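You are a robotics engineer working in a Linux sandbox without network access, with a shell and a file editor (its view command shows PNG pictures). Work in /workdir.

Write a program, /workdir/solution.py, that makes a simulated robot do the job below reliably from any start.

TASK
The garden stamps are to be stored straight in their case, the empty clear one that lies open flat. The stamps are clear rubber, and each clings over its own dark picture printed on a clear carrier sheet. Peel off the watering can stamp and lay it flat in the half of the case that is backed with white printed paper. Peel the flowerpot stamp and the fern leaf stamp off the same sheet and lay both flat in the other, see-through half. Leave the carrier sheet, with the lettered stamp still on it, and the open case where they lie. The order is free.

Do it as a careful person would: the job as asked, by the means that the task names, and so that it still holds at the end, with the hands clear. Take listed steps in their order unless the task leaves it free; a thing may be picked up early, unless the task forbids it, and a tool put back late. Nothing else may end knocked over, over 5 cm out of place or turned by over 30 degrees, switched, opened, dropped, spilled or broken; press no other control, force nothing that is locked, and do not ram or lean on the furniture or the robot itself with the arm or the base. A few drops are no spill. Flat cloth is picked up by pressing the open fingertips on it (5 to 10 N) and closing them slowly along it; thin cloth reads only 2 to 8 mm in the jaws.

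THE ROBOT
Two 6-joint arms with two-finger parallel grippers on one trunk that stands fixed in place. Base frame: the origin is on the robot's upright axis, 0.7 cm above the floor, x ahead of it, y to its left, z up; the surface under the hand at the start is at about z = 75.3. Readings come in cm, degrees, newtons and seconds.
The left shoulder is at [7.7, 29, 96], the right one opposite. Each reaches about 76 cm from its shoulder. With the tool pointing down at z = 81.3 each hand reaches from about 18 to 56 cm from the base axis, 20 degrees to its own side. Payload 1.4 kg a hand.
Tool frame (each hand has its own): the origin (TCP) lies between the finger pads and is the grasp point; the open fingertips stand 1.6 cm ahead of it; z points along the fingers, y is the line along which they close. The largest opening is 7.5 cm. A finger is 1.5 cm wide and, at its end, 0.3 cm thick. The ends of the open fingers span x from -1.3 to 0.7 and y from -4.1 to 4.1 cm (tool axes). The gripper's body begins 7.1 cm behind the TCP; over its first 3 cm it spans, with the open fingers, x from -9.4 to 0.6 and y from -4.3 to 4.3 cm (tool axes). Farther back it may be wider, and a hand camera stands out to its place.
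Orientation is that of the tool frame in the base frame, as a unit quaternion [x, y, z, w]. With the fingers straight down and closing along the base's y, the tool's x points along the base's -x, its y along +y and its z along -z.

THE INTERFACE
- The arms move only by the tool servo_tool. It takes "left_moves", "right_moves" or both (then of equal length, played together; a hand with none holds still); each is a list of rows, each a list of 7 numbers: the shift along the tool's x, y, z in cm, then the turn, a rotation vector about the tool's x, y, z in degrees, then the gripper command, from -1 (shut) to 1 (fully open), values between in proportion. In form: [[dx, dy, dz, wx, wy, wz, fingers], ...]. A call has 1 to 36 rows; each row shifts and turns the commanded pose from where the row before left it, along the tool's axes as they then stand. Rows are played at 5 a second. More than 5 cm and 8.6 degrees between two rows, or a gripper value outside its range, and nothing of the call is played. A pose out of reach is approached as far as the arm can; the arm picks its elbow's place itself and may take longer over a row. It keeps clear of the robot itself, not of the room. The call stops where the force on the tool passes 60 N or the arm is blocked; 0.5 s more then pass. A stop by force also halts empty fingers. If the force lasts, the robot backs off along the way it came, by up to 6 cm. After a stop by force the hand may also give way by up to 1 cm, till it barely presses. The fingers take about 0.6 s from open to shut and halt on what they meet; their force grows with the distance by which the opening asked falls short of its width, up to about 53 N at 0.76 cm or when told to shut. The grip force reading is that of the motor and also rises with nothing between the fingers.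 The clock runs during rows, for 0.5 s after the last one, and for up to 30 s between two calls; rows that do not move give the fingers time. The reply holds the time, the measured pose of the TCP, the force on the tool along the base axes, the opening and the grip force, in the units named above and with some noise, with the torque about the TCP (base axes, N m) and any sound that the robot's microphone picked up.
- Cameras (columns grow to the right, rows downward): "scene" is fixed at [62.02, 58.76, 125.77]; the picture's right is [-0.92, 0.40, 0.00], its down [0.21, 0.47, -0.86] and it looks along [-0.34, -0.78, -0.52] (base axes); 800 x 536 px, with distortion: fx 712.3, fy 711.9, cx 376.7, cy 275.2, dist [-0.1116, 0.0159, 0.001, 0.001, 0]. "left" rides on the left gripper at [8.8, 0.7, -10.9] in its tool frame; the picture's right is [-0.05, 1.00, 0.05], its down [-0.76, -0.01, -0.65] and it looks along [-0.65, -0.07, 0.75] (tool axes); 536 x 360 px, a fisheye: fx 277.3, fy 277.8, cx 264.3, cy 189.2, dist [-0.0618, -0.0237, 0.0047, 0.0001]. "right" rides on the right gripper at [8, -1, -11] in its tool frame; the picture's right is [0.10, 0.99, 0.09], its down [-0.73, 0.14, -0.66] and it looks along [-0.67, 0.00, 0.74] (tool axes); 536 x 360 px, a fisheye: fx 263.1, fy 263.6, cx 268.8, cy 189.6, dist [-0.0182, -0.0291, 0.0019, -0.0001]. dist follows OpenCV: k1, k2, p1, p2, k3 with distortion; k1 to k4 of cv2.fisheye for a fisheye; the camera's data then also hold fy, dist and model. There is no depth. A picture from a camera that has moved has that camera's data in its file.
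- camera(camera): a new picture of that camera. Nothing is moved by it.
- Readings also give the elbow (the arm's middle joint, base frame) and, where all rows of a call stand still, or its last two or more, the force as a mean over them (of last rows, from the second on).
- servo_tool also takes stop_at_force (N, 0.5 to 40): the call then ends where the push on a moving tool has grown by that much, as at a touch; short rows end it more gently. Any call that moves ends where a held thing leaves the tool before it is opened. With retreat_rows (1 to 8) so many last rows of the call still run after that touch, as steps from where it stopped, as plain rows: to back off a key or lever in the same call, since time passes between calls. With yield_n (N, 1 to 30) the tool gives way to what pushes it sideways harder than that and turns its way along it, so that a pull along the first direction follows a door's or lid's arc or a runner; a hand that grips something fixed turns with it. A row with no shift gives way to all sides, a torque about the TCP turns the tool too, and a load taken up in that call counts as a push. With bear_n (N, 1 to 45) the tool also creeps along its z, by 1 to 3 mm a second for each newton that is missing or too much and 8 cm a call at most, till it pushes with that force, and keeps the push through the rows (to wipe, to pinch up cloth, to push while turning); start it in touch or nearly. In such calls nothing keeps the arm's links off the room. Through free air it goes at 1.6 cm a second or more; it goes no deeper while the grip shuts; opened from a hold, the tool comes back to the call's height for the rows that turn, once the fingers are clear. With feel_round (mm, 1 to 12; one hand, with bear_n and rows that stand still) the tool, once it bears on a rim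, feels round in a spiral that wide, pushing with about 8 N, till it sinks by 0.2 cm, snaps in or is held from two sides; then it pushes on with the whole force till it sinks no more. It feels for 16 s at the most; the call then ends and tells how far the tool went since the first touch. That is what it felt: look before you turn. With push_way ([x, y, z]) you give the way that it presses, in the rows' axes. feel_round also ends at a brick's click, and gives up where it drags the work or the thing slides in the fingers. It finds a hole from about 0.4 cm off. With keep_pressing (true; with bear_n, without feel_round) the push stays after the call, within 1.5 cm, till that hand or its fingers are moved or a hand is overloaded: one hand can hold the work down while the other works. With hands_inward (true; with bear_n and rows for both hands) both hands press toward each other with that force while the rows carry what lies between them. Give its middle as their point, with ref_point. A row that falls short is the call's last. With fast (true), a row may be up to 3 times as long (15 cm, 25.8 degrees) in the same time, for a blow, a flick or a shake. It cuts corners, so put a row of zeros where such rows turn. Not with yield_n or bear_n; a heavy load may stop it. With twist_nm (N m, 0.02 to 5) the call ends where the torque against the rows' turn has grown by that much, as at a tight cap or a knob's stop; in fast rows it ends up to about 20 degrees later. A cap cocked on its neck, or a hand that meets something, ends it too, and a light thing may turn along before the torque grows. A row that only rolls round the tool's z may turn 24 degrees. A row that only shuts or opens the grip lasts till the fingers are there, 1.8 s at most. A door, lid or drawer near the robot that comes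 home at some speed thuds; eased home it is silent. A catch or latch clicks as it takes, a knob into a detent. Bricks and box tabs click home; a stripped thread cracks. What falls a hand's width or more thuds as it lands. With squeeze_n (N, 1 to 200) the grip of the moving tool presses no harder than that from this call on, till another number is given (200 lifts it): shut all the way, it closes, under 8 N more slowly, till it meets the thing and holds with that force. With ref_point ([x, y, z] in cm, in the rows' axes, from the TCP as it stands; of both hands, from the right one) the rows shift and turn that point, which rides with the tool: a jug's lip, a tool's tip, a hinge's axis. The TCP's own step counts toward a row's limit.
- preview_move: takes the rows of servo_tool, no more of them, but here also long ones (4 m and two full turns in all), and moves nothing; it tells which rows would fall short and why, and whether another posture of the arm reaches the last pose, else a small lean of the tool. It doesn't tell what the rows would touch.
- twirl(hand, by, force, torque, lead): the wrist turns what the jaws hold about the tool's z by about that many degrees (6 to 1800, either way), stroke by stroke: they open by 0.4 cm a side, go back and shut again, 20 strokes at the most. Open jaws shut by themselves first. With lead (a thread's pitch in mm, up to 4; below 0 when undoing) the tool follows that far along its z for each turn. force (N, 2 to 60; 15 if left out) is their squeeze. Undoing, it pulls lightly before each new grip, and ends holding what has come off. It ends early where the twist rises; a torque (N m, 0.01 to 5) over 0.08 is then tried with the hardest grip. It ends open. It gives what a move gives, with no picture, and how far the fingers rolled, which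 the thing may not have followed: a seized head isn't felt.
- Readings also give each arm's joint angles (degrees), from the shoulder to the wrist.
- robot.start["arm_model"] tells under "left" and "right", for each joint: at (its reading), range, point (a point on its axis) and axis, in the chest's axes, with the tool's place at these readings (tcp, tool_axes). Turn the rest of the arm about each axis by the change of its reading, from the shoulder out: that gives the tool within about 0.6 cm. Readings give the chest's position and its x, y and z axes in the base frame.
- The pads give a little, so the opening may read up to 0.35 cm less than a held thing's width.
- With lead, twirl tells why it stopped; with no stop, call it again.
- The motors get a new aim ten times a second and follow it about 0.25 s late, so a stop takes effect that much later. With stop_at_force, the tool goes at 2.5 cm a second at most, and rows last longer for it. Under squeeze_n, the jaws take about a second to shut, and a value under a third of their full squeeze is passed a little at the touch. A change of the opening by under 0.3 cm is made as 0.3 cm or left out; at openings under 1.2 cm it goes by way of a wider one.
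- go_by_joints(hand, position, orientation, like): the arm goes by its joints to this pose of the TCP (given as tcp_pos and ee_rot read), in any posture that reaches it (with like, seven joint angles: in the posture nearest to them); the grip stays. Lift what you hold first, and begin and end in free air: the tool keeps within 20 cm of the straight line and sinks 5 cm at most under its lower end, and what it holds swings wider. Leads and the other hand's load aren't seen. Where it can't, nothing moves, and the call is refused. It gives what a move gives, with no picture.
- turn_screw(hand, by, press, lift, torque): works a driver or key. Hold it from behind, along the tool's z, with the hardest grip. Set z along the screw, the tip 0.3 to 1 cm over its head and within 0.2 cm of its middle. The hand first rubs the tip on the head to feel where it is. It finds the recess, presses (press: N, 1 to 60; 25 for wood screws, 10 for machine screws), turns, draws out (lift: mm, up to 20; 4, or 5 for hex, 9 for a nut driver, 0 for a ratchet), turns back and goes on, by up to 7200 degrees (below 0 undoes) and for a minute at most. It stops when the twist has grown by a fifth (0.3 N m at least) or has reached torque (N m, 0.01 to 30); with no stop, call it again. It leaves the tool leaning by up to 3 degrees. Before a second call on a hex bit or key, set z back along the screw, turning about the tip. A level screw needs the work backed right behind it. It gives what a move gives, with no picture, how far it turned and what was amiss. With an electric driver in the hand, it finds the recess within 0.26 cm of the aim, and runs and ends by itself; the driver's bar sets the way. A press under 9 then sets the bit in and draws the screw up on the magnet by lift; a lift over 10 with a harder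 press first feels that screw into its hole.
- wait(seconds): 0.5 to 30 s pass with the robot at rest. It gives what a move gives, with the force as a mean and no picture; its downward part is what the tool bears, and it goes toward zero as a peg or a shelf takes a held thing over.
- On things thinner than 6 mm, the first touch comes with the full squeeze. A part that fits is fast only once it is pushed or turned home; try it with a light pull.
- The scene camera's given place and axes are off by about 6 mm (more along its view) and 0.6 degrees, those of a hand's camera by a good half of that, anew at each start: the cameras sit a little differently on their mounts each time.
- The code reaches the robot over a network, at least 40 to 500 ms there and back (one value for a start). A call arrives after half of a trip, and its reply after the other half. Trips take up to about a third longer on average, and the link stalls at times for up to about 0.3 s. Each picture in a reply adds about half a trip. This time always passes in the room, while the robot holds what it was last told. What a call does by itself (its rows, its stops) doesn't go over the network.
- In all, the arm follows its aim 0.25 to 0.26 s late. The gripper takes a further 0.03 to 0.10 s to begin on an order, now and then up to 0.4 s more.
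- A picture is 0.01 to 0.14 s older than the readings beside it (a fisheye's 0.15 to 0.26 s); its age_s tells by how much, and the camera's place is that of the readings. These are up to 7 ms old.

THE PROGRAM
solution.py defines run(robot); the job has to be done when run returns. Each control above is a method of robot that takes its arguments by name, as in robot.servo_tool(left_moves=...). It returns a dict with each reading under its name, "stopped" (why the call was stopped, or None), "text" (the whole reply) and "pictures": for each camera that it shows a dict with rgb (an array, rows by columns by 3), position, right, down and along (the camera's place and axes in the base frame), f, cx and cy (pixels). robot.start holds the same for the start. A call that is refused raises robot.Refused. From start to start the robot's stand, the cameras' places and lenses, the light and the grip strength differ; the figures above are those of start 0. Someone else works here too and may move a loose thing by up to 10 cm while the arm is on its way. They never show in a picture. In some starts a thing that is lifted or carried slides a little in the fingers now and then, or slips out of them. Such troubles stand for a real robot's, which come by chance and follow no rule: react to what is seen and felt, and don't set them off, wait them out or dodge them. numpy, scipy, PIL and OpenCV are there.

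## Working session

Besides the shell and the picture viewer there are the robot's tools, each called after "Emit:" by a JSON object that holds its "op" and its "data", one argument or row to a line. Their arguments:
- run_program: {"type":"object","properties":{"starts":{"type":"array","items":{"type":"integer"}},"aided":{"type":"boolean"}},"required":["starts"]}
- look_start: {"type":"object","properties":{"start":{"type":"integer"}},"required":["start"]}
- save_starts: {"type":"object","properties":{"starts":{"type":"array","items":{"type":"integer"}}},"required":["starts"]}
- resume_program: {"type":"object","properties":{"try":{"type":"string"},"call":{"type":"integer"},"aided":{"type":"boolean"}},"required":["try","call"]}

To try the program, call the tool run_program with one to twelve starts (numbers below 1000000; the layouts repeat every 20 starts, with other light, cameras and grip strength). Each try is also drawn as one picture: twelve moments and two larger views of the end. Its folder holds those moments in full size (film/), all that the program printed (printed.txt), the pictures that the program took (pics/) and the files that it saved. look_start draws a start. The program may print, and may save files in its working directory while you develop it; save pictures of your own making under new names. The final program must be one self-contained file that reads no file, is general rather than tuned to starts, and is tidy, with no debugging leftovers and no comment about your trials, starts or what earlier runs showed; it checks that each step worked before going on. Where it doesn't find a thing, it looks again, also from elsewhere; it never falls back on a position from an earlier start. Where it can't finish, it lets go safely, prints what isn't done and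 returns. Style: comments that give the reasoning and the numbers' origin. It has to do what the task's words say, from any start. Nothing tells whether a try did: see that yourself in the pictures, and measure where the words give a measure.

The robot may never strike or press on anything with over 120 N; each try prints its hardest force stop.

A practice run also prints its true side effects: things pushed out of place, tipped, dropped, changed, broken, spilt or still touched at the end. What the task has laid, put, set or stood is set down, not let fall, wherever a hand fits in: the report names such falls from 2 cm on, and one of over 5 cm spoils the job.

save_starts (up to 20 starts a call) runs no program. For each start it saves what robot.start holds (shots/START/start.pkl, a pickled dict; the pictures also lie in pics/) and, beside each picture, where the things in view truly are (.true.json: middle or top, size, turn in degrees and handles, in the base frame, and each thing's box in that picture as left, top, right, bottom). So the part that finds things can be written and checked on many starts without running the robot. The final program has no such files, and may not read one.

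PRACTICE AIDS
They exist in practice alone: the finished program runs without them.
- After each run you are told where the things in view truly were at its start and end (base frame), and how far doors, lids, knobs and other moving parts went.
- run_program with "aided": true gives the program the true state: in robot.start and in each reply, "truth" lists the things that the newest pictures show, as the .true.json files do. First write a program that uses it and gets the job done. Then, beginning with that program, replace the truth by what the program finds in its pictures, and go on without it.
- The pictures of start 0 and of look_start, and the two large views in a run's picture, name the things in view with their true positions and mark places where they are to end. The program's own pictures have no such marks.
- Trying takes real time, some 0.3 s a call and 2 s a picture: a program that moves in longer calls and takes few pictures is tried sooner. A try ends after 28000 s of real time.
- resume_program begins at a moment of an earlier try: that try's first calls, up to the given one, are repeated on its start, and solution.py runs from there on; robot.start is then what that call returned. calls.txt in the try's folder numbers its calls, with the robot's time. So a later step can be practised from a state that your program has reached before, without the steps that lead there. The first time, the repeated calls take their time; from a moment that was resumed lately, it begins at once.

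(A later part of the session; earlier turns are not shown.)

View /workdir/runs/039_start124/film.png

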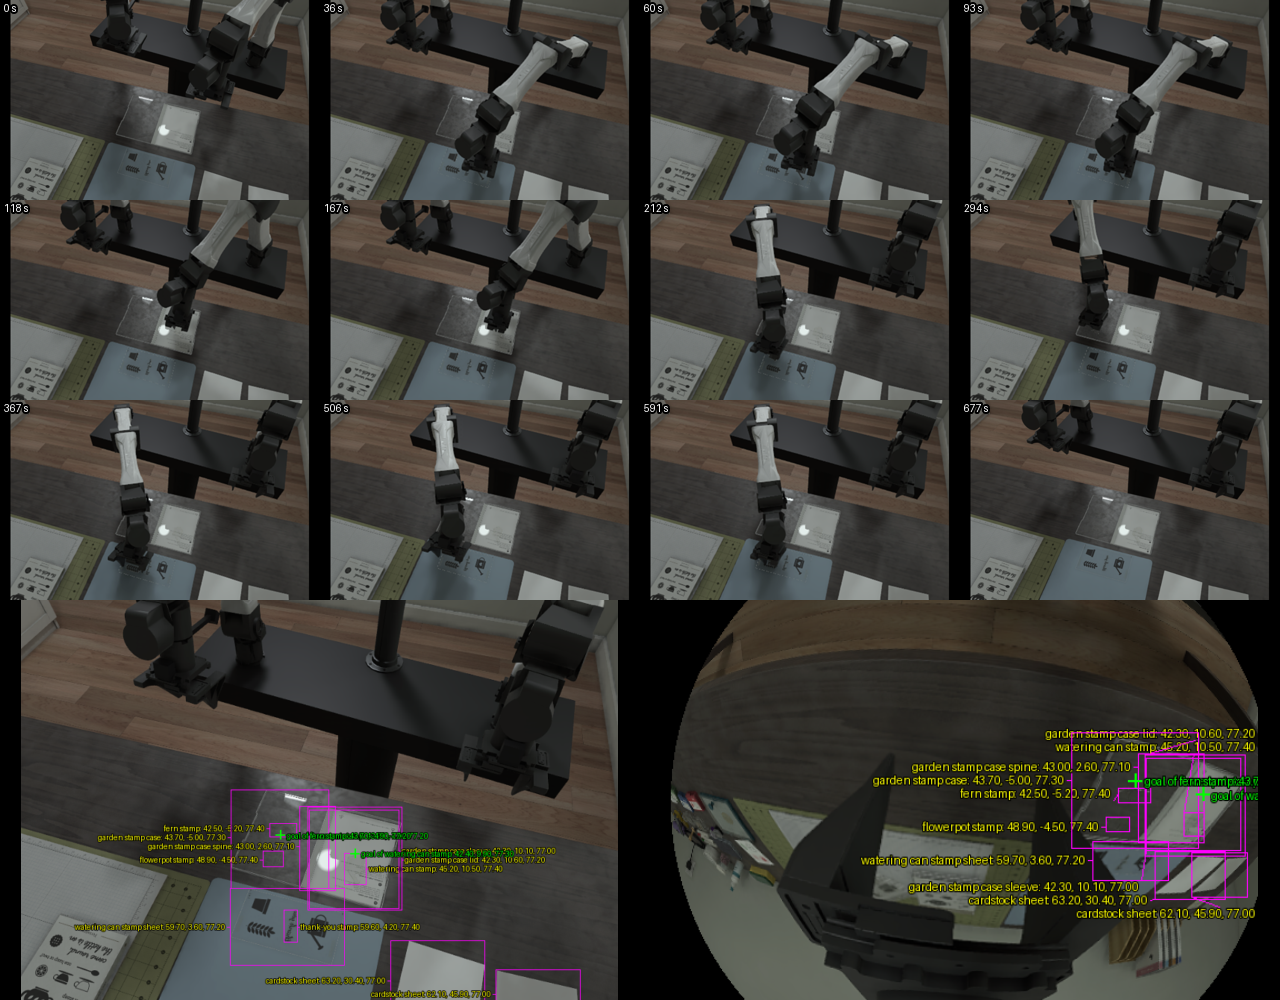

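```bash
cd /workdir && sed -n 1,420p solution.py
```

```text
"""Peels three clear rubber stamps off their carrier sheet and lays them flat in the open case.

The arms' readings are out by a centimetre and several degrees, but a pinch has to be right to
2 mm. So a hand steers by its own camera, with the sheet's dark prints as the landmark. For each
stamp it stands its fingertips on the sheet, pinches, prises the stamp loose, checks that the print
is bare, sets the stamp down in its tray, pats it flat and checks that it lies there. A stamp that
gets lost on the way is sought and picked up again.

Lengths are in cm, angles in degrees, forces in N. Poses are 4 x 4 matrices.
"""
from typing import Callable, NamedTuple

import cv2
import numpy as np
from numpy.linalg import inv, norm
from scipy.optimize import least_squares, lsq_linear
from scipy.spatial.transform import Rotation


class Trouble(Exception):
    """A step can't go on; the text says why."""


class Setback(Trouble):
    """One attempt at a stamp has failed."""


class HeldUp(Trouble):
    """The robot has stopped a move."""


# ------------------------------------------------------------------------------ geometry

def turn(vector):
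    return Rotation.from_rotvec(vector, degrees=True).as_matrix()


def turn_vector(matrix):
    return Rotation.from_matrix(matrix).as_rotvec(degrees=True)


def pose(position=(0, 0, 0), rotation=np.eye(3)):
    result = np.eye(4)
    result[:3, :3], result[:3, 3] = rotation, position
    return result


def level(position, yaw):
    return pose(position, turn([0, 0, yaw]))


def yaw_of(frame):
    return np.degrees(np.arctan2(-frame[0, 1], frame[1, 1]))


def raised(frame, height):
    return pose([0, 0, height]) @ frame


def apply(frame, points):
    return np.asarray(points) @ frame[:3, :3].T + frame[:3, 3]


def grid(half_x, half_y, step):
    """Points of the plane z = 0 round the origin; rows run along x, columns along y."""
    rows, columns = round(half_x / step), round(half_y / step)
    x, y = np.mgrid[-rows:rows + 1, -columns:columns + 1] * step
    return np.dstack([x, y, 0 * x])


def blur(image, sigma):
    return cv2.GaussianBlur(np.float32(image), (0, 0), sigma)


def blur_within(image, mask, sigma):
    return blur(image * mask, sigma) / (blur(mask, sigma) + 1e-4)


def disc(size):
    return cv2.getStructuringElement(cv2.MORPH_ELLIPSE, (size, size))


# ------------------------------------------------------------------- what the things look like
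# Shapes are distance functions, negative inside. Their measures are those of the printed
# pictures, the sheet and the case in rectified top views.

def box(x, y, half_x, half_y):
    return np.maximum(abs(x) - half_x, abs(y) - half_y)


def oval(x, y, long, short, degrees):
    c, s = np.cos(np.radians(degrees)), np.sin(np.radians(degrees))
    return (np.hypot((x * c + y * s) / long, (y * c - x * s) / short) - 1) * short


def stroke(x, y, x0, y0, x1, y1, radius):
    dx, dy = x1 - x0, y1 - y0
    t = np.clip(((x - x0) * dx + (y - y0) * dy) / (dx * dx + dy * dy), 0, 1)
    return np.hypot(x - x0 - t * dx, y - y0 - t * dy) - radius


def pot_print(x, y):
    return np.minimum(box(x, y + 0.32, 1.12 + 0.17 * y, 1.03), box(x, y - 1.09, 1.44, 0.29))


def fern_print(x, y):
    leaves = [oval(abs(x) - 0.49, y + 1.83 - 0.7 * i, 0.525, 0.245, 35) for i in range(6)]
    return np.min(leaves + [oval(x, y - 2.1, 0.53, 0.25, 90), box(x, y + 2.3, 0.04, 0.3)], axis=0)


def fern_outline(x, y):
    return np.minimum(fern_print(x, y), box(x, y, 0.85, 1.85))


def can_outline(x, y):
    spout, rose = stroke(x, y, 1.18, -0.92, 3.25, 1.36, 0.19), oval(x - 3.25, y - 1.36, 0.52, 0.22, -41)
    return np.min([box(x, y, 1.44, 1.53), np.hypot(x + 1.4, y - 0.1) - 0.99, spout, rose], axis=0)


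def can_print(x, y):
    heart = oval(abs(x) - 0.12, y - 0.03, 0.58, 0.36, 44)
    hoops = np.minimum(box(x, y + 1.06, 1.44, 0.04), box(x, y - 0.99, 1.44, 0.04))
    inside_handle = np.maximum(np.hypot(x + 1.4, y - 0.1) - 0.78, x + 1.44)
    return np.max([can_outline(x, y), -heart, -hoops, -inside_handle], axis=0)


def lettering(x, y):
    return box(x, y - 0.6, 2.9, 0.9)


def sheet_outline(x, y):
    return box(x, y, *SHEET_HALF)


def sheet_border(x, y):
    """The sheet's glinting edge, and the strips of tape along its two ends."""
    return np.maximum(sheet_outline(x, y), -box(x, y, SHEET_HALF[0], SHEET_HALF[1] - 0.7)) + 0.1


def case_walls(x, y):
    """The rim, and the spine with its hinges."""
    return np.minimum(abs(box(x, y, *CASE_HALF)), box(x, y, CASE_HALF[0], 1.4))


def clearance(points, things):
    """The distance from each point to the nearest of `things`, which are a pose and a shape each."""
    return np.min([shape(*np.moveaxis(apply(inv(frame), points), -1, 0)[:2]) for frame, shape in things], axis=0)


class Stamp(NamedTuple):
    name: str
    picture: Callable  # its dark print
    outline: Callable  # the print without its holes; the rubber stands out by RUBBER_MARGIN
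    home: tuple        # where it clings, in the sheet's frame
    widths: tuple      # of the rubber where the jaws meet it, along its y and along its x
    grip: float        # where along its x it is pinched: a broad stamp peels from near an edge
    slim: bool         # whether the jaws meet it only at two narrow points
    spot: tuple        # where it goes, in the case's frame


RUBBER_MARGIN = 0.12  # half of what the jaws read beyond a print's width
# The case's frame: origin midway between the trays, x along the spine, y toward the white half.
CASE_HALF = (9.35, 14.0)
TRAY_HALF = (9.1, 6.2)
TRAY_Y = 7.45
# The fern needs the finest aim, so it goes last: bare prints are sharper landmarks than covered ones.
# It gets the spot nearest to the robot, where the hand has to tilt it, as it is too narrow to tip over.
STAMPS = [
    Stamp('watering can', can_print, can_outline, (-0.9, 5.0), (3.3, 4.0), -0.75, False, (1.0, TRAY_Y)),
    Stamp('flowerpot', pot_print, pot_print, (-2.2, -5.83), (3.0, 2.5), -0.7, False, (4.0, -TRAY_Y)),
    Stamp('fern leaf', fern_print, fern_outline, (2.05, -4.43), (5.45, 2.0), 0.0, True, (-1.0, -TRAY_Y)),
]

# The sheet's frame: origin in its middle, x from the pot toward the fern, y toward the can.
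SHEET_HALF = (4.6, 8.8)
PIXEL = 0.025  # cm per pixel of the sheet's drawing, finer than any camera sees it
EDGE_ZONE = len(STAMPS) + 1


def draw_sheet():
    """The sheet's log brightness, the zone round each print and its edge, and what is drawn at all."""
    x, y, _ = np.moveaxis(grid(6.5, 10.5, PIXEL), -1, 0)
    prints = [stamp.picture(x - stamp.home[0], y - stamp.home[1]) < 0 for stamp in STAMPS]
    edge = box(x, y, *SHEET_HALF)
    shade = -0.85 * sum(prints) + 0.25 * (abs(edge) < 0.05)  # ink has 0.43 of the mat's brightness, the edge 1.3
    zone = np.uint8(EDGE_ZONE * (abs(edge) < 0.3))
    for number, inked in enumerate(prints, 1):
        zone[cv2.dilate(np.uint8(inked), np.ones((49, 49))) > 0] = number  # 0.6 cm all round
    return blur(shade, 1.5), zone, np.uint8((edge < 0.3) & (lettering(x, y) > 0.2))


SHADE, ZONE, DRAWN = draw_sheet()
SOFT_SHADE = blur(SHADE, 10)


def look_up(drawing, points, how=cv2.INTER_NEAREST):
    at = points[..., 1::-1] / PIXEL + np.array(drawing.shape[::-1]) // 2
    return cv2.remap(drawing, np.float32(at), None, how)


# ------------------------------------------------------------------------------ seeing

class View:
    """A picture with its lens. `camera` is always the camera's pose in the frame of the points."""

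    def __init__(self, picture):
        rgb = np.float32(picture['rgb']) + 4
        self.grey, self.tint = rgb.mean(axis=2), rgb[..., 0] - rgb[..., 2]
        # In logarithms, contrasts depend neither on the light's strength nor on its colour.
        self.log, self.warmth = np.log(self.grey), np.log(rgb[..., :2].mean(axis=2) / rgb[..., 2])
        axes = np.array([picture['right'], picture['down'], picture['along']]).T
        self.pose = pose(picture['position'], Rotation.from_matrix(axes).as_matrix())
        self.fisheye = picture['model'] == 'fisheye'
        self.dist = np.float64(picture['dist'])
        self.focal = np.array([picture['f'], picture['fy']])
        self.centre = np.array([picture['cx'], picture['cy']])
        rows, columns = self.grey.shape
        self.offsets = np.dstack(np.meshgrid(np.arange(columns), np.arange(rows))) - self.centre
        # `free` marks the usable pixels; a fisheye's corners are black.
        self.free = np.uint8(norm(self.offsets, axis=2) < (columns / 2 - 15 if self.fisheye else np.inf))

    def pixels(self, points, camera):
        x, y, z = np.moveaxis(apply(inv(camera), points), -1, 0)
        k, r = self.dist, np.hypot(x, y) + 1e-9
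        # The lens polynomials fold back far outside the picture, so the angle is capped out there.
        angle = np.minimum(np.arctan2(r, z), 1.3 if self.fisheye else 0.9)
        if self.fisheye:
            s = angle * np.polyval([*k[::-1], 1], angle ** 2) / r
            u, v = x * s, y * s
        else:
            x, y, r2 = x * np.tan(angle) / r, y * np.tan(angle) / r, np.tan(angle) ** 2
            s = np.polyval([k[4], k[1], k[0], 1], r2)
            u = x * s + 2 * k[2] * x * y + k[3] * (r2 + 2 * x * x)
            v = y * s + 2 * k[3] * x * y + k[2] * (r2 + 2 * y * y)
        return np.stack([u, v], axis=-1) * self.focal + self.centre

    def rays(self, window):
        spots = self.offsets[window] / self.focal
        undistort = cv2.fisheye.undistortPoints if self.fisheye else cv2.undistortPoints
        flat = undistort(spots.reshape(-1, 1, 2), np.eye(3), self.dist).reshape(spots.shape)
        return np.dstack([flat, np.ones(flat.shape[:2])])

    def top_view(self, image, points, camera):
        """`image` at a grid of points, and which of them the picture shows."""
        at = np.float32(self.pixels(points, camera))
        shown = cv2.remap(np.float32(self.free), at, None, cv2.INTER_LINEAR) > 0.99
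        return cv2.remap(blur(image, 0.7), at, None, cv2.INTER_LINEAR, borderMode=cv2.BORDER_REPLICATE), shown

    def hide(self, corners, camera):
        """Marks a convex block as in the way. Its edges bend in a fisheye, hence the midpoints."""
        corners = np.asarray(corners)
        points = (corners[:, None] + corners[None]).reshape(-1, 3) / 2
        cv2.fillConvexPoly(self.free, cv2.convexHull(np.int32(self.pixels(points, camera))), 0)


def correlate(image, shown, pattern, window, grain):
    """Normalised correlation of `pattern`, within `window`, with the shown part of `image`.

    `grain` is a contrast too faint to count, which keeps plain surfaces from matching. What is
    hidden lowers the score, so a sliver at the picture's border can't win.
    """
    def total(values, weights):
        kernel = np.float32(weights * window)
        return cv2.filter2D(np.float32(values * shown), -1, kernel, borderType=cv2.BORDER_CONSTANT)

    pattern = pattern - pattern[window].mean()
    count, first = total(1, 1) + 1, total(image, 1)
    spread = np.maximum(total(image ** 2, 1) - first ** 2 / count, 0) + grain ** 2 * window.sum()
    return (total(image, pattern) - first * total(1, pattern) / count) / np.sqrt(spread) / norm(pattern[window])


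def best_places(score, places, around, yaws):
    """The best of `places` for each yaw, best first. `score` maps the turned grid `around` to a score map."""
    found = []
    for yaw in yaws:
        scores = score(around @ turn([0, 0, yaw]))
        best = np.unravel_index(scores.argmax(), scores.shape)
        found.append((float(scores[best]), level(places[best], yaw)))
    return sorted(found, key=lambda item: -item[0])


def search_sheet(view, camera, reach, yaws):
    """Rough poses of the sheet within `reach` of the origin, from its pattern of small dark patches."""
    places = grid(reach + 8, reach + 8, 0.25)
    top, shown = view.top_view(view.log, places, camera)
    # Only patches under 15 pixels (3.7 cm) wide count, and none as darker than ink.
    dark = blur(np.maximum(-cv2.morphologyEx(top, cv2.MORPH_BLACKHAT, np.ones((15, 15))), -0.9) * shown, 1)

    def score(points):
        window = (box(points[..., 0], points[..., 1], 4.4, 8.2) < 0) & (look_up(DRAWN, points) > 0)
        return correlate(dark, shown, look_up(SOFT_SHADE, points), window, 0.055)

    return best_places(score, places, grid(9, 9, 0.25), yaws)


def fit_sheet(view, camera, tilt_known=False):
    """Refines the camera's pose in the sheet's frame till the drawn sheet covers the seen one.

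    Returns the correlation of the prints and the pose. It is a Gauss-Newton fit on band-passed
    pictures, coarse to fine; each zone gets its own contrast, as a stamp pales its print.
    """
    first, match = camera, 0.0
    tilt_weight = 100 if tilt_known else 0.05
    prior = np.diag([0.1, 0.1, 0.1, tilt_weight, tilt_weight, 0.01])  # 1 / (expected error)^2
    for sigma in (6, 3, 1.2) if view.fisheye else (3, 1.2):
        fine = sigma < 2
        outline = np.maximum(view.pixels(grid(5.5, 9.9, 1.1).reshape(-1, 3), camera), 0).astype(int)
        (u0, v0), (u1, v1) = outline.min(axis=0), outline.max(axis=0)
        window = np.s_[v0:v1, u0:u1]
        if min(view.log[window].shape) < 12:
            return 0.0, camera
        rays = view.rays(window)
        for _ in range(8):
            turned = rays @ camera[:3, :3].T
            hits = camera[:3, 3] + turned * camera[2, 3] / np.maximum(-turned[..., 2:], 0.02)
            valid = look_up(DRAWN, hits) * view.free[window]
            zone = look_up(ZONE, hits) * valid
            use = (zone > 0) & ((zone != EDGE_ZONE) | fine)
            if use.sum() < 300:
                return 0.0, camera
            seen, drawn = (blur_within(image, valid, sigma) - blur_within(image, valid, 3 * sigma)
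                           for image in (view.log[window], blur(look_up(SHADE, hits, cv2.INTER_LINEAR), 0.7)))
            slope = np.stack(np.gradient(drawn)[::-1], axis=-1)[use]
            seen, drawn, zone, hits = seen[use], drawn[use], zone[use], hits[use]
            contrast = np.clip(np.bincount(zone, seen * drawn) / (np.bincount(zone, drawn ** 2) + 1e-6), 0.3, 2)[zone]
            drawn, slope = drawn * contrast, slope * contrast[:, None]
            prints = zone != EDGE_ZONE
            match = float(seen[prints] @ drawn[prints] / (norm(seen[prints]) * norm(drawn[prints]) + 1e-9))

            here = view.pixels(hits, camera)
            jacobian = np.stack([((here - view.pixels(hits, pose(d[:3], turn(d[3:])) @ camera)) * slope).sum(axis=1)
                                 for d in 0.01 * np.eye(6)], axis=1) / 0.01
            misfit = seen - drawn
            # Outliers (glints, shadows) count less, and pixels blurred together count as one.
            weight = 1 / (1 + (misfit / (0.04 if fine else 0.1)) ** 2)
            weight /= 4 * np.pi * sigma ** 2 * max(np.mean(misfit ** 2), 0.02 ** 2)
            moved = camera @ inv(first)
            pull = jacobian.T @ (weight * misfit) - prior @ np.r_[moved[:3, 3], turn_vector(moved[:3, :3])]
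            step = np.linalg.solve(jacobian.T @ (jacobian * weight[:, None]) + prior, pull)
            camera = pose(step[:3], turn(step[3:])) @ camera
            if abs(step * [5, 5, 5, 1, 1, 1]).max() < 0.02 * sigma ** 2:
                break
    return match, camera


def locate_sheet(view, camera, reach, yaws):
    """As `fit_sheet`, for a sheet that may lie up to `reach` from where `camera` has it."""
    guesses = []
    for height in (-1.5, 0, 1.5):  # the readings' heights are out by as much
        score, found = search_sheet(view, raised(camera, height), reach, yaws)[0]
        guesses.append((score, inv(found) @ raised(camera, height)))
    return fit_sheet(view, max(guesses, key=lambda guess: guess[0])[1])


def search_case(view, camera, reach, yaws):
    """Score and pose of the case: white paper beside a bare half with a thin bright rim.

    Both have to match, since loose white card looks like the paper but has no rim next to it.
    """
    places = grid(reach + 15, reach + 15, 0.3)
    top, shown = view.top_view(view.log, places, camera)
    lines = blur(np.minimum(cv2.morphologyEx(top, cv2.MORPH_TOPHAT, np.ones((5, 5))), 0.3), 1)

    def score(points):
        x, y = points[..., 0], points[..., 1]
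        rim = box(x, y, *CASE_HALF)
        paper_match = correlate(top - top.mean(), shown, 1.0 * ((rim < 0) & (y > -0.5)), rim < 2, 0.1)
        rim_match = correlate(lines, shown, np.exp(-(rim / 0.5) ** 2), (rim < 2) & (y < -2), 0.01)
        return np.sqrt(np.maximum(paper_match, 0) * np.maximum(rim_match, 0))

    return best_places(score, places, grid(19.5, 19.5, 0.3), yaws)[0]


CELL = 0.1  # cm per pixel of the top views in which rubber is sought


def print_is_bare(stamp, before, now):
    """Whether the stamp's print has darkened against its surroundings: without the rubber it does, by 0.16 to 0.3.

    `before` and `now` are a view and its camera in the sheet's frame each, from about the same place.
    """
    offsets = grid(4.5, 4.5, CELL)
    places = offsets + [*stamp.home, 0]
    (old, old_shown), (new, shown) = (view.top_view(view.log, places, camera) for view, camera in (before, now))
    x, y, shown = offsets[..., 0], offsets[..., 1], shown & old_shown
    ink = shown & (stamp.picture(x, y) < -0.1)
    blank = shown & (abs(stamp.outline(x, y) - 0.8) < 0.4) & (look_up(SOFT_SHADE, places) > -0.05)
    return ink.any() and np.median((new - old)[blank]) - np.median((new - old)[ink]) > 0.08


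def haze_on_mat(view, camera, places, sheet):
    """A top view that is about 1 under rubber and 0 elsewhere, and where it shows the sheet or its mat.

    All mixtures of ink and mat lie on one line of tint against brightness. Rubber lays a beige haze
    over both, which puts them off that line by 4 % of the mat's brightness.
    """
    on_sheet = clearance(places, [(sheet, sheet_outline)]) < 0
    # The blurred brightness is there because cameras render colour less sharply.
    terms = np.dstack([view.grey, blur(view.grey, 2), np.ones_like(view.grey), view.tint])
    samples, shown = view.top_view(terms, apply(sheet, grid(4.2, 7.8, CELL)), camera)
    if shown.mean() < 0.05:
        return np.zeros(on_sheet.shape), np.uint8(on_sheet)
    samples = bare = samples[shown]
    brightness = np.median(samples[:, 0])
    for _ in range(4):  # fit the line, drop what lies off it, fit again
        weights = np.r_[-np.linalg.lstsq(bare[:, :3], bare[:, 3], rcond=None)[0], 1] / (0.04 * brightness)
        bare = samples[samples @ weights < 0.3]
    haze, top = (view.top_view(image, places, camera)[0] for image in (terms @ weights, view.log))
    like_mat = (abs(blur(top, 1) - np.log(brightness)) < 0.3) & (blur(haze, 2) < 2.5)
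    return haze, cv2.morphologyEx(np.uint8(on_sheet | like_mat), cv2.MORPH_OPEN, disc(21))


def glints(top):
    """The thin bright lines of a top view, less those that run straight for 7 cm as wood grain does."""
    lines = blur(np.minimum(cv2.morphologyEx(top, cv2.MORPH_TOPHAT, disc(7)), 0.15), 1)
    long_lines = [cv2.morphologyEx(cv2.dilate(lines, disc(5)), cv2.MORPH_OPEN, np.ones(size))
                  for size in ((71, 1), (1, 71))]
    return np.maximum(lines - np.maximum(*long_lines), 0)
```

```bash
cd /workdir && sed -n 421,800p solution.py
```

```text
def steps(image, mask):
    """Steps as sharp as the rubber's edge, without the finer grain and the softer shadows."""
    return blur_within(image, mask, 2) - blur_within(image, mask, 9)


def search_stamp(stamp, view, camera, centre, sheet, others):
    """Score and pose of `stamp` near `centre`; all poses are in the case's frame.

    Clear rubber shows differently on each ground: on the dark desk and in the clear tray by its
    edges, which shine most toward the camera; on the mat and on the white paper by its beige haze.
    Each ground's `grain` is about the cameras' noise in that cue.
    """
    places = grid(9, 9, CELL) + [*centre, 0.15]
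    (top, shown), (warmth, _) = (view.top_view(image, places, camera) for image in (view.log, view.warmth))
    shown &= camera[2, 3] > 0.3 * norm(camera[:3, 3] - places, axis=2)  # flatter views smear too much
    shown &= clearance(places, others + [(sheet, sheet_border)]) > 0.45
    haze, like_mat = haze_on_mat(view, camera, places, sheet)
    white_tray = box(places[..., 0], places[..., 1] - TRAY_Y, *TRAY_HALF)
    desk = shown & (white_tray > 0) & (cv2.dilate(like_mat, disc(7)) == 0)
    mat = shown & (white_tray > 0) & (cv2.erode(like_mat, disc(7)) > 0)
    paper = shown & (white_tray < -0.7)
    lines, haze, warmth = glints(top), steps(haze, mat), steps(warmth, paper)
    near = norm(places[..., :2] - centre, axis=2) < 6  # farther out, a stamp isn't wholly in the top view
    toward_camera = (camera[:2, 3] - centre) / norm(camera[:2, 3] - centre)

    def score(points):
        edge = stamp.outline(points[..., 0], points[..., 1]) - RUBBER_MARGIN
        facing = np.dstack(np.gradient(edge, CELL)) @ toward_camera
        shine = np.exp(-(edge / 0.16) ** 2) * np.clip(0.8 + 1.5 * facing, 0.4, 1)
        window, whole = edge < 0.8, np.ones(edge.shape)
        # A short streak in the wood looks like the facing edge, so the other edges have to show as well.
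        all_edges = correlate(lines, desk, shine, window, 0.008)
        other_edges = correlate(lines, desk, shine, window & (facing < 0.7), 0.008)
        matches = [np.minimum(all_edges, other_edges + 0.15),
                   correlate(haze, mat, steps((edge < 0) + shine, whole), window, 0.07),
                   correlate(warmth, paper, steps(edge < 0, whole), window, 0.0012)]
        return near * norm(np.maximum(matches, 0), axis=0)  # the shares of the grounds add up in squares

    # The pot is nearly square. In doubt, a stamp is taken to have kept the way it lay on the sheet.
    found = best_places(score, places, grid(4.8, 4.8, CELL), range(0, 360, 5))
    return max(((match * (0.9 + 0.1 * max(place[:3, 0] @ sheet[:3, 0], 0)), place) for match, place in found),
               key=lambda item: item[0])


# ------------------------------------------------------------------------------ the hands

# The nib is the fingertips' corner on the camera's side (tool frame). It is their lowest point
# when they lean away from the robot, so all poses of a hand are poses of its nib.
NIB = np.array([0.6, 0.0, 1.6])
WIDE_OPEN = 7.5
JAW_STIFFNESS = 53 / 0.76  # N for each cm by which the jaws are kept from the opening asked


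def stance(position, yaw, lean):
    """The nib's pose with the fingers closing across the heading `yaw` and leaning along it."""
    return pose(position, turn([0, 0, yaw]) @ turn([0, 180 - lean, 0]))


def clear_of_trunk(nib):
    """Whether the hand's camera keeps off the shelf on the robot's trunk, as the robot demands.

    Else it shortens small rows without a word. The measures are those at which preview_move objects:
    the camera's middle within 3.8 cm of a block that reaches to x = 14.5 and up to z = 82.8.
    """
    x, _, z = apply(nib, [8.2, 0, -12.5])
    return np.hypot(max(x - 14.5, 0), max(z - 82.8, 0)) > 4.1


def gripper_blocks(width, margin=0.25):
    """Convex blocks, in the nib's frame, that cover the fingers and the gripper's body in its camera's picture."""
    sections = [(margin, 1.2, 0.25), (-2.4, 2.6, 0.6), (-6.5, 6.5, 2.4), (-8.7, 10, 2.4)]  # z, breadth, thickness
    for side in (1, -1):
        for pair in zip(sections, sections[1:]):
            yield [(x, side * (width / 2 + y), z) for z, breadth, thickness in pair
                   for x in (margin, -breadth - margin) for y in (-margin, thickness + margin)]
    yield [(x, y, z) for x in (0.3, -10.5) for y in (-5, 5) for z in (-8, -12)]


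def fit_fingers(view, mount, width):
    """Shifts the camera's mount till drawn fingertips cover the seen ones. Returns misfit and mount."""
    def silhouette(shift, side, pixels):
        # A finger's wedge as the camera shows it: z, span in x, span in y beyond the opening.
        sections = ((0, (0, -1.08), (0.035, 0.3)), (-2.4, (0.06, -3.3), (0.035, 0.69)))
        wedge = [(x, side * (width / 2 + y), z) for z, xs, ys in sections for x in xs for y in ys]
        corners = view.pixels(wedge, pose(shift) @ mount)
        hull = corners[cv2.convexHull(np.float32(corners), returnPoints=False)[:, 0]]
        sides = np.roll(hull, -1, axis=0) - hull
        normals = sides[:, ::-1] * [1, -1] / norm(sides, axis=1)[:, None]
        outside = (pixels @ normals.T - (hull * normals).sum(axis=1)).max(axis=-1)
        return cv2.GaussianBlur(np.clip(0.5 - outside, 0, 1), (0, 0), 0.9)

    def misfit(shift):
        errors = []
        for side, pixels in patches:
            grey, inside = view.grey[pixels[..., 1], pixels[..., 0]].ravel(), silhouette(shift, side, pixels).ravel()
            ramp = (pixels - pixels.mean(axis=(0, 1))).reshape(-1, 2)  # the background may shade off
            terms = np.c_[inside, 1 - inside, (1 - inside)[:, None] * ramp]
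            levels = np.linalg.lstsq(terms, grey, rcond=None)[0]
            errors.append((terms @ levels - grey) / max(levels[1] - levels[0], 1))
        return np.concatenate(errors)

    tips = np.array([[0, width / 2, 0], [0, -width / 2, 0]])
    seen, patches = view.pixels(tips, mount), []
    for side, tip in zip((1, -1), seen):  # each dark tip is sought within 25 pixels, some 1.3 cm
        u, v = np.int32(tip.round())
        pixels = np.dstack(np.meshgrid(np.arange(u - 16, u + 17), np.arange(v - 8, v + 22)))
        scores = cv2.matchTemplate(view.grey[v - 33:v + 47, u - 41:u + 42],
                                   -np.float32(silhouette(np.zeros(3), side, pixels)), cv2.TM_CCOEFF_NORMED)
        offset = np.array(cv2.minMaxLoc(scores)[3]) - 25
        tip += offset
        patches.append((side, pixels + offset))
    rough = least_squares(lambda shift: (view.pixels(tips, pose(shift) @ mount) - seen).ravel(), np.zeros(3)).x
    fit = least_squares(misfit, rough, loss='soft_l1', f_scale=0.1, max_nfev=20)
    return float(fit.fun.std()), pose(fit.x) @ mount


class Arm:
    """One arm's kinematics and springiness."""
    JOINTS = [0, 1, 3, 4, 5, 6]  # the third of the seven readings is a fixed joint
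    STIFFNESS = np.array([8000, 8000, 8000, 1000, 1000, 1000])  # N cm per radian: torque over lag

    def __init__(self, start, side):
        model = start['arm_model'][side]
        chest = pose(start['chest position'], np.array(start['chest axes']).T)
        self.zero = np.array(model['at'])[self.JOINTS]
        self.points = apply(chest, model['point'])[self.JOINTS]
        self.axes = np.array(model['axis'])[self.JOINTS] @ chest[:3, :3].T
        self.nib = chest @ pose(model['tcp'], np.array(model['tool_axes']).T) @ pose(NIB)
        self.low, self.high = (np.array(model['range'])[self.JOINTS] + [3, -3]).T
        self.low[2] = 22  # the elbow is straight at 14 degrees

    def forward(self, angles):
        """The nib's pose and its Jacobian."""
        frame, points, axes = np.eye(4), [], []
        for point, axis, rotation in zip(self.points, self.axes, turn(self.axes * (angles - self.zero)[:, None])):
            points.append(apply(frame, point))
            axes.append(frame[:3, :3] @ axis)
            frame = frame @ pose(point - rotation @ point, rotation)
        nib = frame @ self.nib
        return nib, np.vstack([np.cross(axes, nib[:3, 3] - points).T, np.transpose(axes)])

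    def solve(self, target, angles=(30, 50, 70, 40, 90, 0)):
        """The allowed angles that come nearest to `target`, by default from the posture with the elbow up."""
        angles, weight = np.float64(angles), np.array([1, 1, 1, 20, 20, 20])  # 20 cm: the hand's length
        for _ in range(30):
            nib, jacobian = self.forward(angles)
            error = np.r_[target[:3, 3] - nib[:3, 3], np.radians(turn_vector(target[:3, :3] @ nib[:3, :3].T))]
            room = np.radians(np.clip([self.low - angles, self.high - angles], -20, 20))
            step = np.degrees(lsq_linear(jacobian * weight[:, None], error * weight, tuple(room), 'bvls').x)
            angles = angles + step
            if abs(step).max() < 0.05:
                break
        return angles

    def reaches(self, target):
        """Whether `target` leaves every joint some room for corrections."""
        angles = self.solve(target)
        return clear_of_trunk(target) and min((angles - self.low).min(), (self.high - angles).min()) > 4

    def straining(self, held, force, moment=(0, 0, 0)):
        """The aim that makes the nib, held at `held`, exert just this force and moment.

        Simply aiming lower would also push sideways, and drag the light mat along.
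        """
        angles = self.solve(held)
        torques = self.forward(angles)[1].T @ np.r_[force, moment]
        return self.forward(angles + np.degrees(torques / self.STIFFNESS))[0]


class Hand:
    """One gripper. `aim` is its commanded pose, `read` the motors' reading, `nib` where it truly is."""

    def __init__(self, robot, side, hands):
        self.robot, self.side, self.hands = robot, side, hands
        self.arm = Arm(robot.start, side)
        self.note(robot.start)
        self.aim, self.opening = self.read, WIDE_OPEN
        self.load = None  # the flat width of the stamp between the jaws
        self.mount = self.given_mount = inv(self.read) @ View(robot.start['pictures'][side]).pose
        self.twist = np.eye(3)  # the reading's error of tilt, in the tool's axes

    def note(self, reply):
        rotation = Rotation.from_quat(reply[f'{self.side}_ee_rot']).as_matrix()
        self.read = pose(reply[f'{self.side}_tcp_pos'], rotation) @ pose(NIB)
        self.width, self.grip_force = reply[f'{self.side}_gripper_width'], reply[f'{self.side}_grip_force']
        # A stop, or a pose that the robot misses by more than the arm is ever strained, moves its aim.
        missed = f'{self.side} hand out of reach' in reply['text'] and norm(self.lag) > 5
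        if missed or 'commanded pose is now' in reply['text']:
            self.aim = self.read

    @property
    def lag(self):
        return (self.read - self.aim)[:3, 3]

    @property
    def nib(self):
        return self.read @ pose(rotation=self.twist)

    @property
    def camera(self):
        return self.nib @ self.mount

    @property
    def resisted(self):
        """Whether something keeps the jaws apart. Flat rubber does; arched rubber is too soft."""
        return self.width > self.opening + 0.15 and self.grip_force > 7  # sliding fingertips cost up to 6 N

    def as_read(self, target):
        return target @ pose(rotation=self.twist.T)

    def send(self, aim, pace=2.5, swing=6, rest=0, **options):
        """Moves the aim straight to `aim`, by `pace` cm and `swing` degrees a row, within the arm's reach."""
        way, spin = aim[:3, 3] - self.aim[:3, 3], turn_vector(self.aim[:3, :3].T @ aim[:3, :3])
        count = int(np.clip(np.ceil(max(norm(way) / pace, norm(spin) / swing)), 1, 36 - rest))
        fingers = float(np.clip(2 * self.opening / WIDE_OPEN - 1, -1, 1))
        rows, last, angles = [], self.aim, self.arm.solve(self.aim)
        for share in np.arange(1, count + 1) / count:
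            angles = self.arm.solve(pose(self.aim[:3, 3] + share * way, self.aim[:3, :3] @ turn(share * spin)), angles)
            here = self.arm.forward(angles)[0]
            step = pose(NIB) @ inv(last) @ here @ pose(-NIB)
            rows.append([*step[:3, 3].tolist(), *turn_vector(step[:3, :3]).tolist(), fingers])
            last = here
        reply = self.robot.servo_tool(**{f'{self.side}_moves': rows + rest * [[0] * 6 + [fingers]]}, **options)
        self.aim = last
        for hand in self.hands:
            hand.note(reply)
        return reply

    def bring(self, aim, **how):
        """As `send`, but all the way: the robot takes a stamp that gives in the jaws for a lost one, and stops."""
        for _ in range(5):
            stopped = self.send(aim, **how)['stopped']
            if not stopped:
                return
            if 'held thing' not in stopped:
                break
        raise HeldUp(f'the {self.side} arm is held up ({stopped})')

    def go(self, target, **how):
        self.bring(self.as_read(target), **how)

    def float_to(self, target, **how):
        """Comes to rest in free air, and checks there that the robot's aim is still the one kept here.

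        Friction and sag make the arm lag by up to 1.5 cm, and by more only for a moment.
        """
        self.go(target, rest=2, **how)
        lags = []
        for rise in (1.5, -1.5, 0):
            if norm(self.lag) < 1.8:
                return
            lags.append(self.lag)
            self.nudge([0, 0, rise], pace=0.3, rest=2)
        self.aim = pose(np.mean(lags, axis=0)) @ self.aim
        self.go(target, rest=2)

    def nudge(self, way, spin=(0, 0, 0), **how):
        self.bring(pose(self.aim[:3, 3] + way, turn(spin) @ self.aim[:3, :3]), **how)

    def set_fingers(self, opening, rest=1, **options):
        self.opening = opening
        self.bring(self.aim, rest=rest, **options)

    def look(self):
        view = View(self.robot.camera(camera=self.side)['pictures'][self.side])
        self.read = view.pose @ inv(self.given_mount)
        for block in gripper_blocks(self.width):
            view.hide(block, self.mount)
        return view

    def lean_at(self, position, yaw, wish, otherwise=None):
        """The lean nearest to `wish` at which the hand can work at `position`.

        More lean lengthens the reach, but past 48 degrees the hand's camera would meet the desk.
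        Less lean takes the camera away from the trunk.
        """
        for lean in sorted(range(-8, 49, 2), key=lambda lean: abs(lean - wish)):
            if all(self.arm.reaches(self.as_read(raised(stance(position, yaw, lean), z))) for z in (-1.5, 3.5)):
                return lean
        return otherwise

    def touch_down(self, where):
        """Sinks onto the surface, steering out the joints' lag. Returns the miss.

        `where` gives the nib's target, anew at each step. The force reading is mostly friction,
        so the touch is known by the nib no longer following its aim.
        """
        target, stalled, trail = where(), 0, []
        for _ in range(30):
            miss, height = (self.nib - target)[:3, 3], self.read[2, 3]
            spin = turn_vector(target[:3, :3] @ self.nib[:3, :3].T)
            gain = 0.6 if miss[2] > 0.35 else 0  # steering in touch would drag the work
            drop = 0.6 if miss[2] > 1.5 else 0.4
            self.nudge([*(-gain * miss[:2]), -drop], 0.7 * gain * spin, pace=0.12, swing=0.5)
            stalled = stalled + drop if height - self.read[2, 3] < 0.3 * drop else 0
            target = where()
            trail.append((self.nib - target)[:3, 3])
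            # Joint friction alone can hold the nib back for 1 cm of aim, or 2 cm after it has risen,
            # so the higher it stands above the expected surface, the longer it has to stall.
            if stalled > np.interp(trail[-1][2], (0.15, 0.2, 0.6, 1.5), (0.3, 1.1, 1.1, 3)):
                break
        # The fingertips stay where they first touched, though the reading creeps on as the arm flexes.
        return next(miss for miss in trail if miss[2] < trail[-1][2] + 0.15)

    def lift_off(self):
        """Takes the strain off the arm, then rises just clear, so that the fingers drag nothing along."""
        height = self.read[2, 3]
        self.bring(self.read, pace=0.4, swing=1.5)
        for _ in range(6):
            self.nudge([0, 0, 0.4])
            if self.read[2, 3] > height + 0.45:  # the first 0.3 cm are only the arm unbending
                break


# ------------------------------------------------------------------------------ the job

HOVER = 4.5  # the nib's height for aiming, from which even a far leaning hand sees the sheet well
CARRY = 3    # a stamp droops by up to 2 cm and has to clear the 0.7 cm rim; a lost one falls little
LEAN = 14    # at least this much, so that the nib is surely the fingers' lowest point
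PRESS = 6    # N on the sheet while the jaws close, or they ride up over the 3 mm of rubber
ATTEMPTS = 12  # a failed one leaves the stamp on the sheet and harms nothing, so there may be many
SHEET_MATCH = 0.6  # least scores that count as found: midway between those of the
CASE_MATCH = 0.5   # things themselves and those of the best look-alikes on the desk
STAMP_MATCH = 0.5
MARGIN = 0.1       # by this much more, a score is trusted without a second look


class Find(NamedTuple):
    score: float
    place: np.ndarray  # a stamp's pose in the frame of the sheet, or else of the case
    on_sheet: bool


class Grip(NamedTuple):
    cost: float      # of much lean, a turned wrist, little room for a finger, and pinching crosswise
    nib: np.ndarray  # where the nib lands, in the stamp's frame
    opening: float
    width: float     # of the stamp between the jaws


def home_of(stamp):
    return Find(1, pose([*stamp.home, 0]), True)


def at_home(stamp, find):
    """Whether the stamp is on its print, as nearly as the search tells; it may take the fern's stem for its tip."""
    return find.on_sheet and norm(find.place[:2, 3] - stamp.home) < 0.4 and abs(find.place[0, 1]) < 0.12


def in_its_tray(stamp, find):
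    """Whether all of the stamp lies on its tray's floor, clear of the rim by what the search may be out."""
    points = grid(4, 4, CELL)
    x, y, _ = apply(find.place, points[stamp.outline(points[..., 0], points[..., 1]) < RUBBER_MARGIN]).T
    return not find.on_sheet and box(x, y - stamp.spot[1], *TRAY_HALF).max() < -0.3


def peeling_strokes(arm, stamp, foot, attempt):
    """Aims that work a pinched stamp loose, ever harder. `foot` is where the nib stands.

    A straight pull would lift sheet and mat along with the stamp. So the fingertips keep holding
    the sheet down and prise an edge of the stamp up against it.
    """
    heading = turn([0, 0, yaw_of(foot)])
    if stamp.slim:
        # Rolling onto one fingertip raises the other end, which yields at 50 to 100 N cm. The square
        # stem slips less than the round tip; the light press keeps the arm from leaping at the release.
        for side in (1, -1) if attempt % 3 == 2 else (-1, 1):
            for moment in range(30, 131, 10):
                yield arm.straining(foot, (0, 0, -PRESS / 3), heading @ [side * moment, 0, 0])
    else:  # rocking on the nib bends the pinched edge up; it yields at 7 to 10 degrees
        for tip in (7, 0, 8, 0, 10, 0, 12, 0):
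            yield arm.straining(pose(foot[:3, 3], turn(heading @ [0, -tip, 0]) @ foot[:3, :3]), (0, 0, -PRESS))


class Job:
    """`sheet` and `case` are their poses as last seen; `finds` holds where each stamp was last seen."""

    def __init__(self, robot):
        self.robot, self.hands = robot, []
        self.hands += [Hand(robot, side, self.hands) for side in ('left', 'right')]
```

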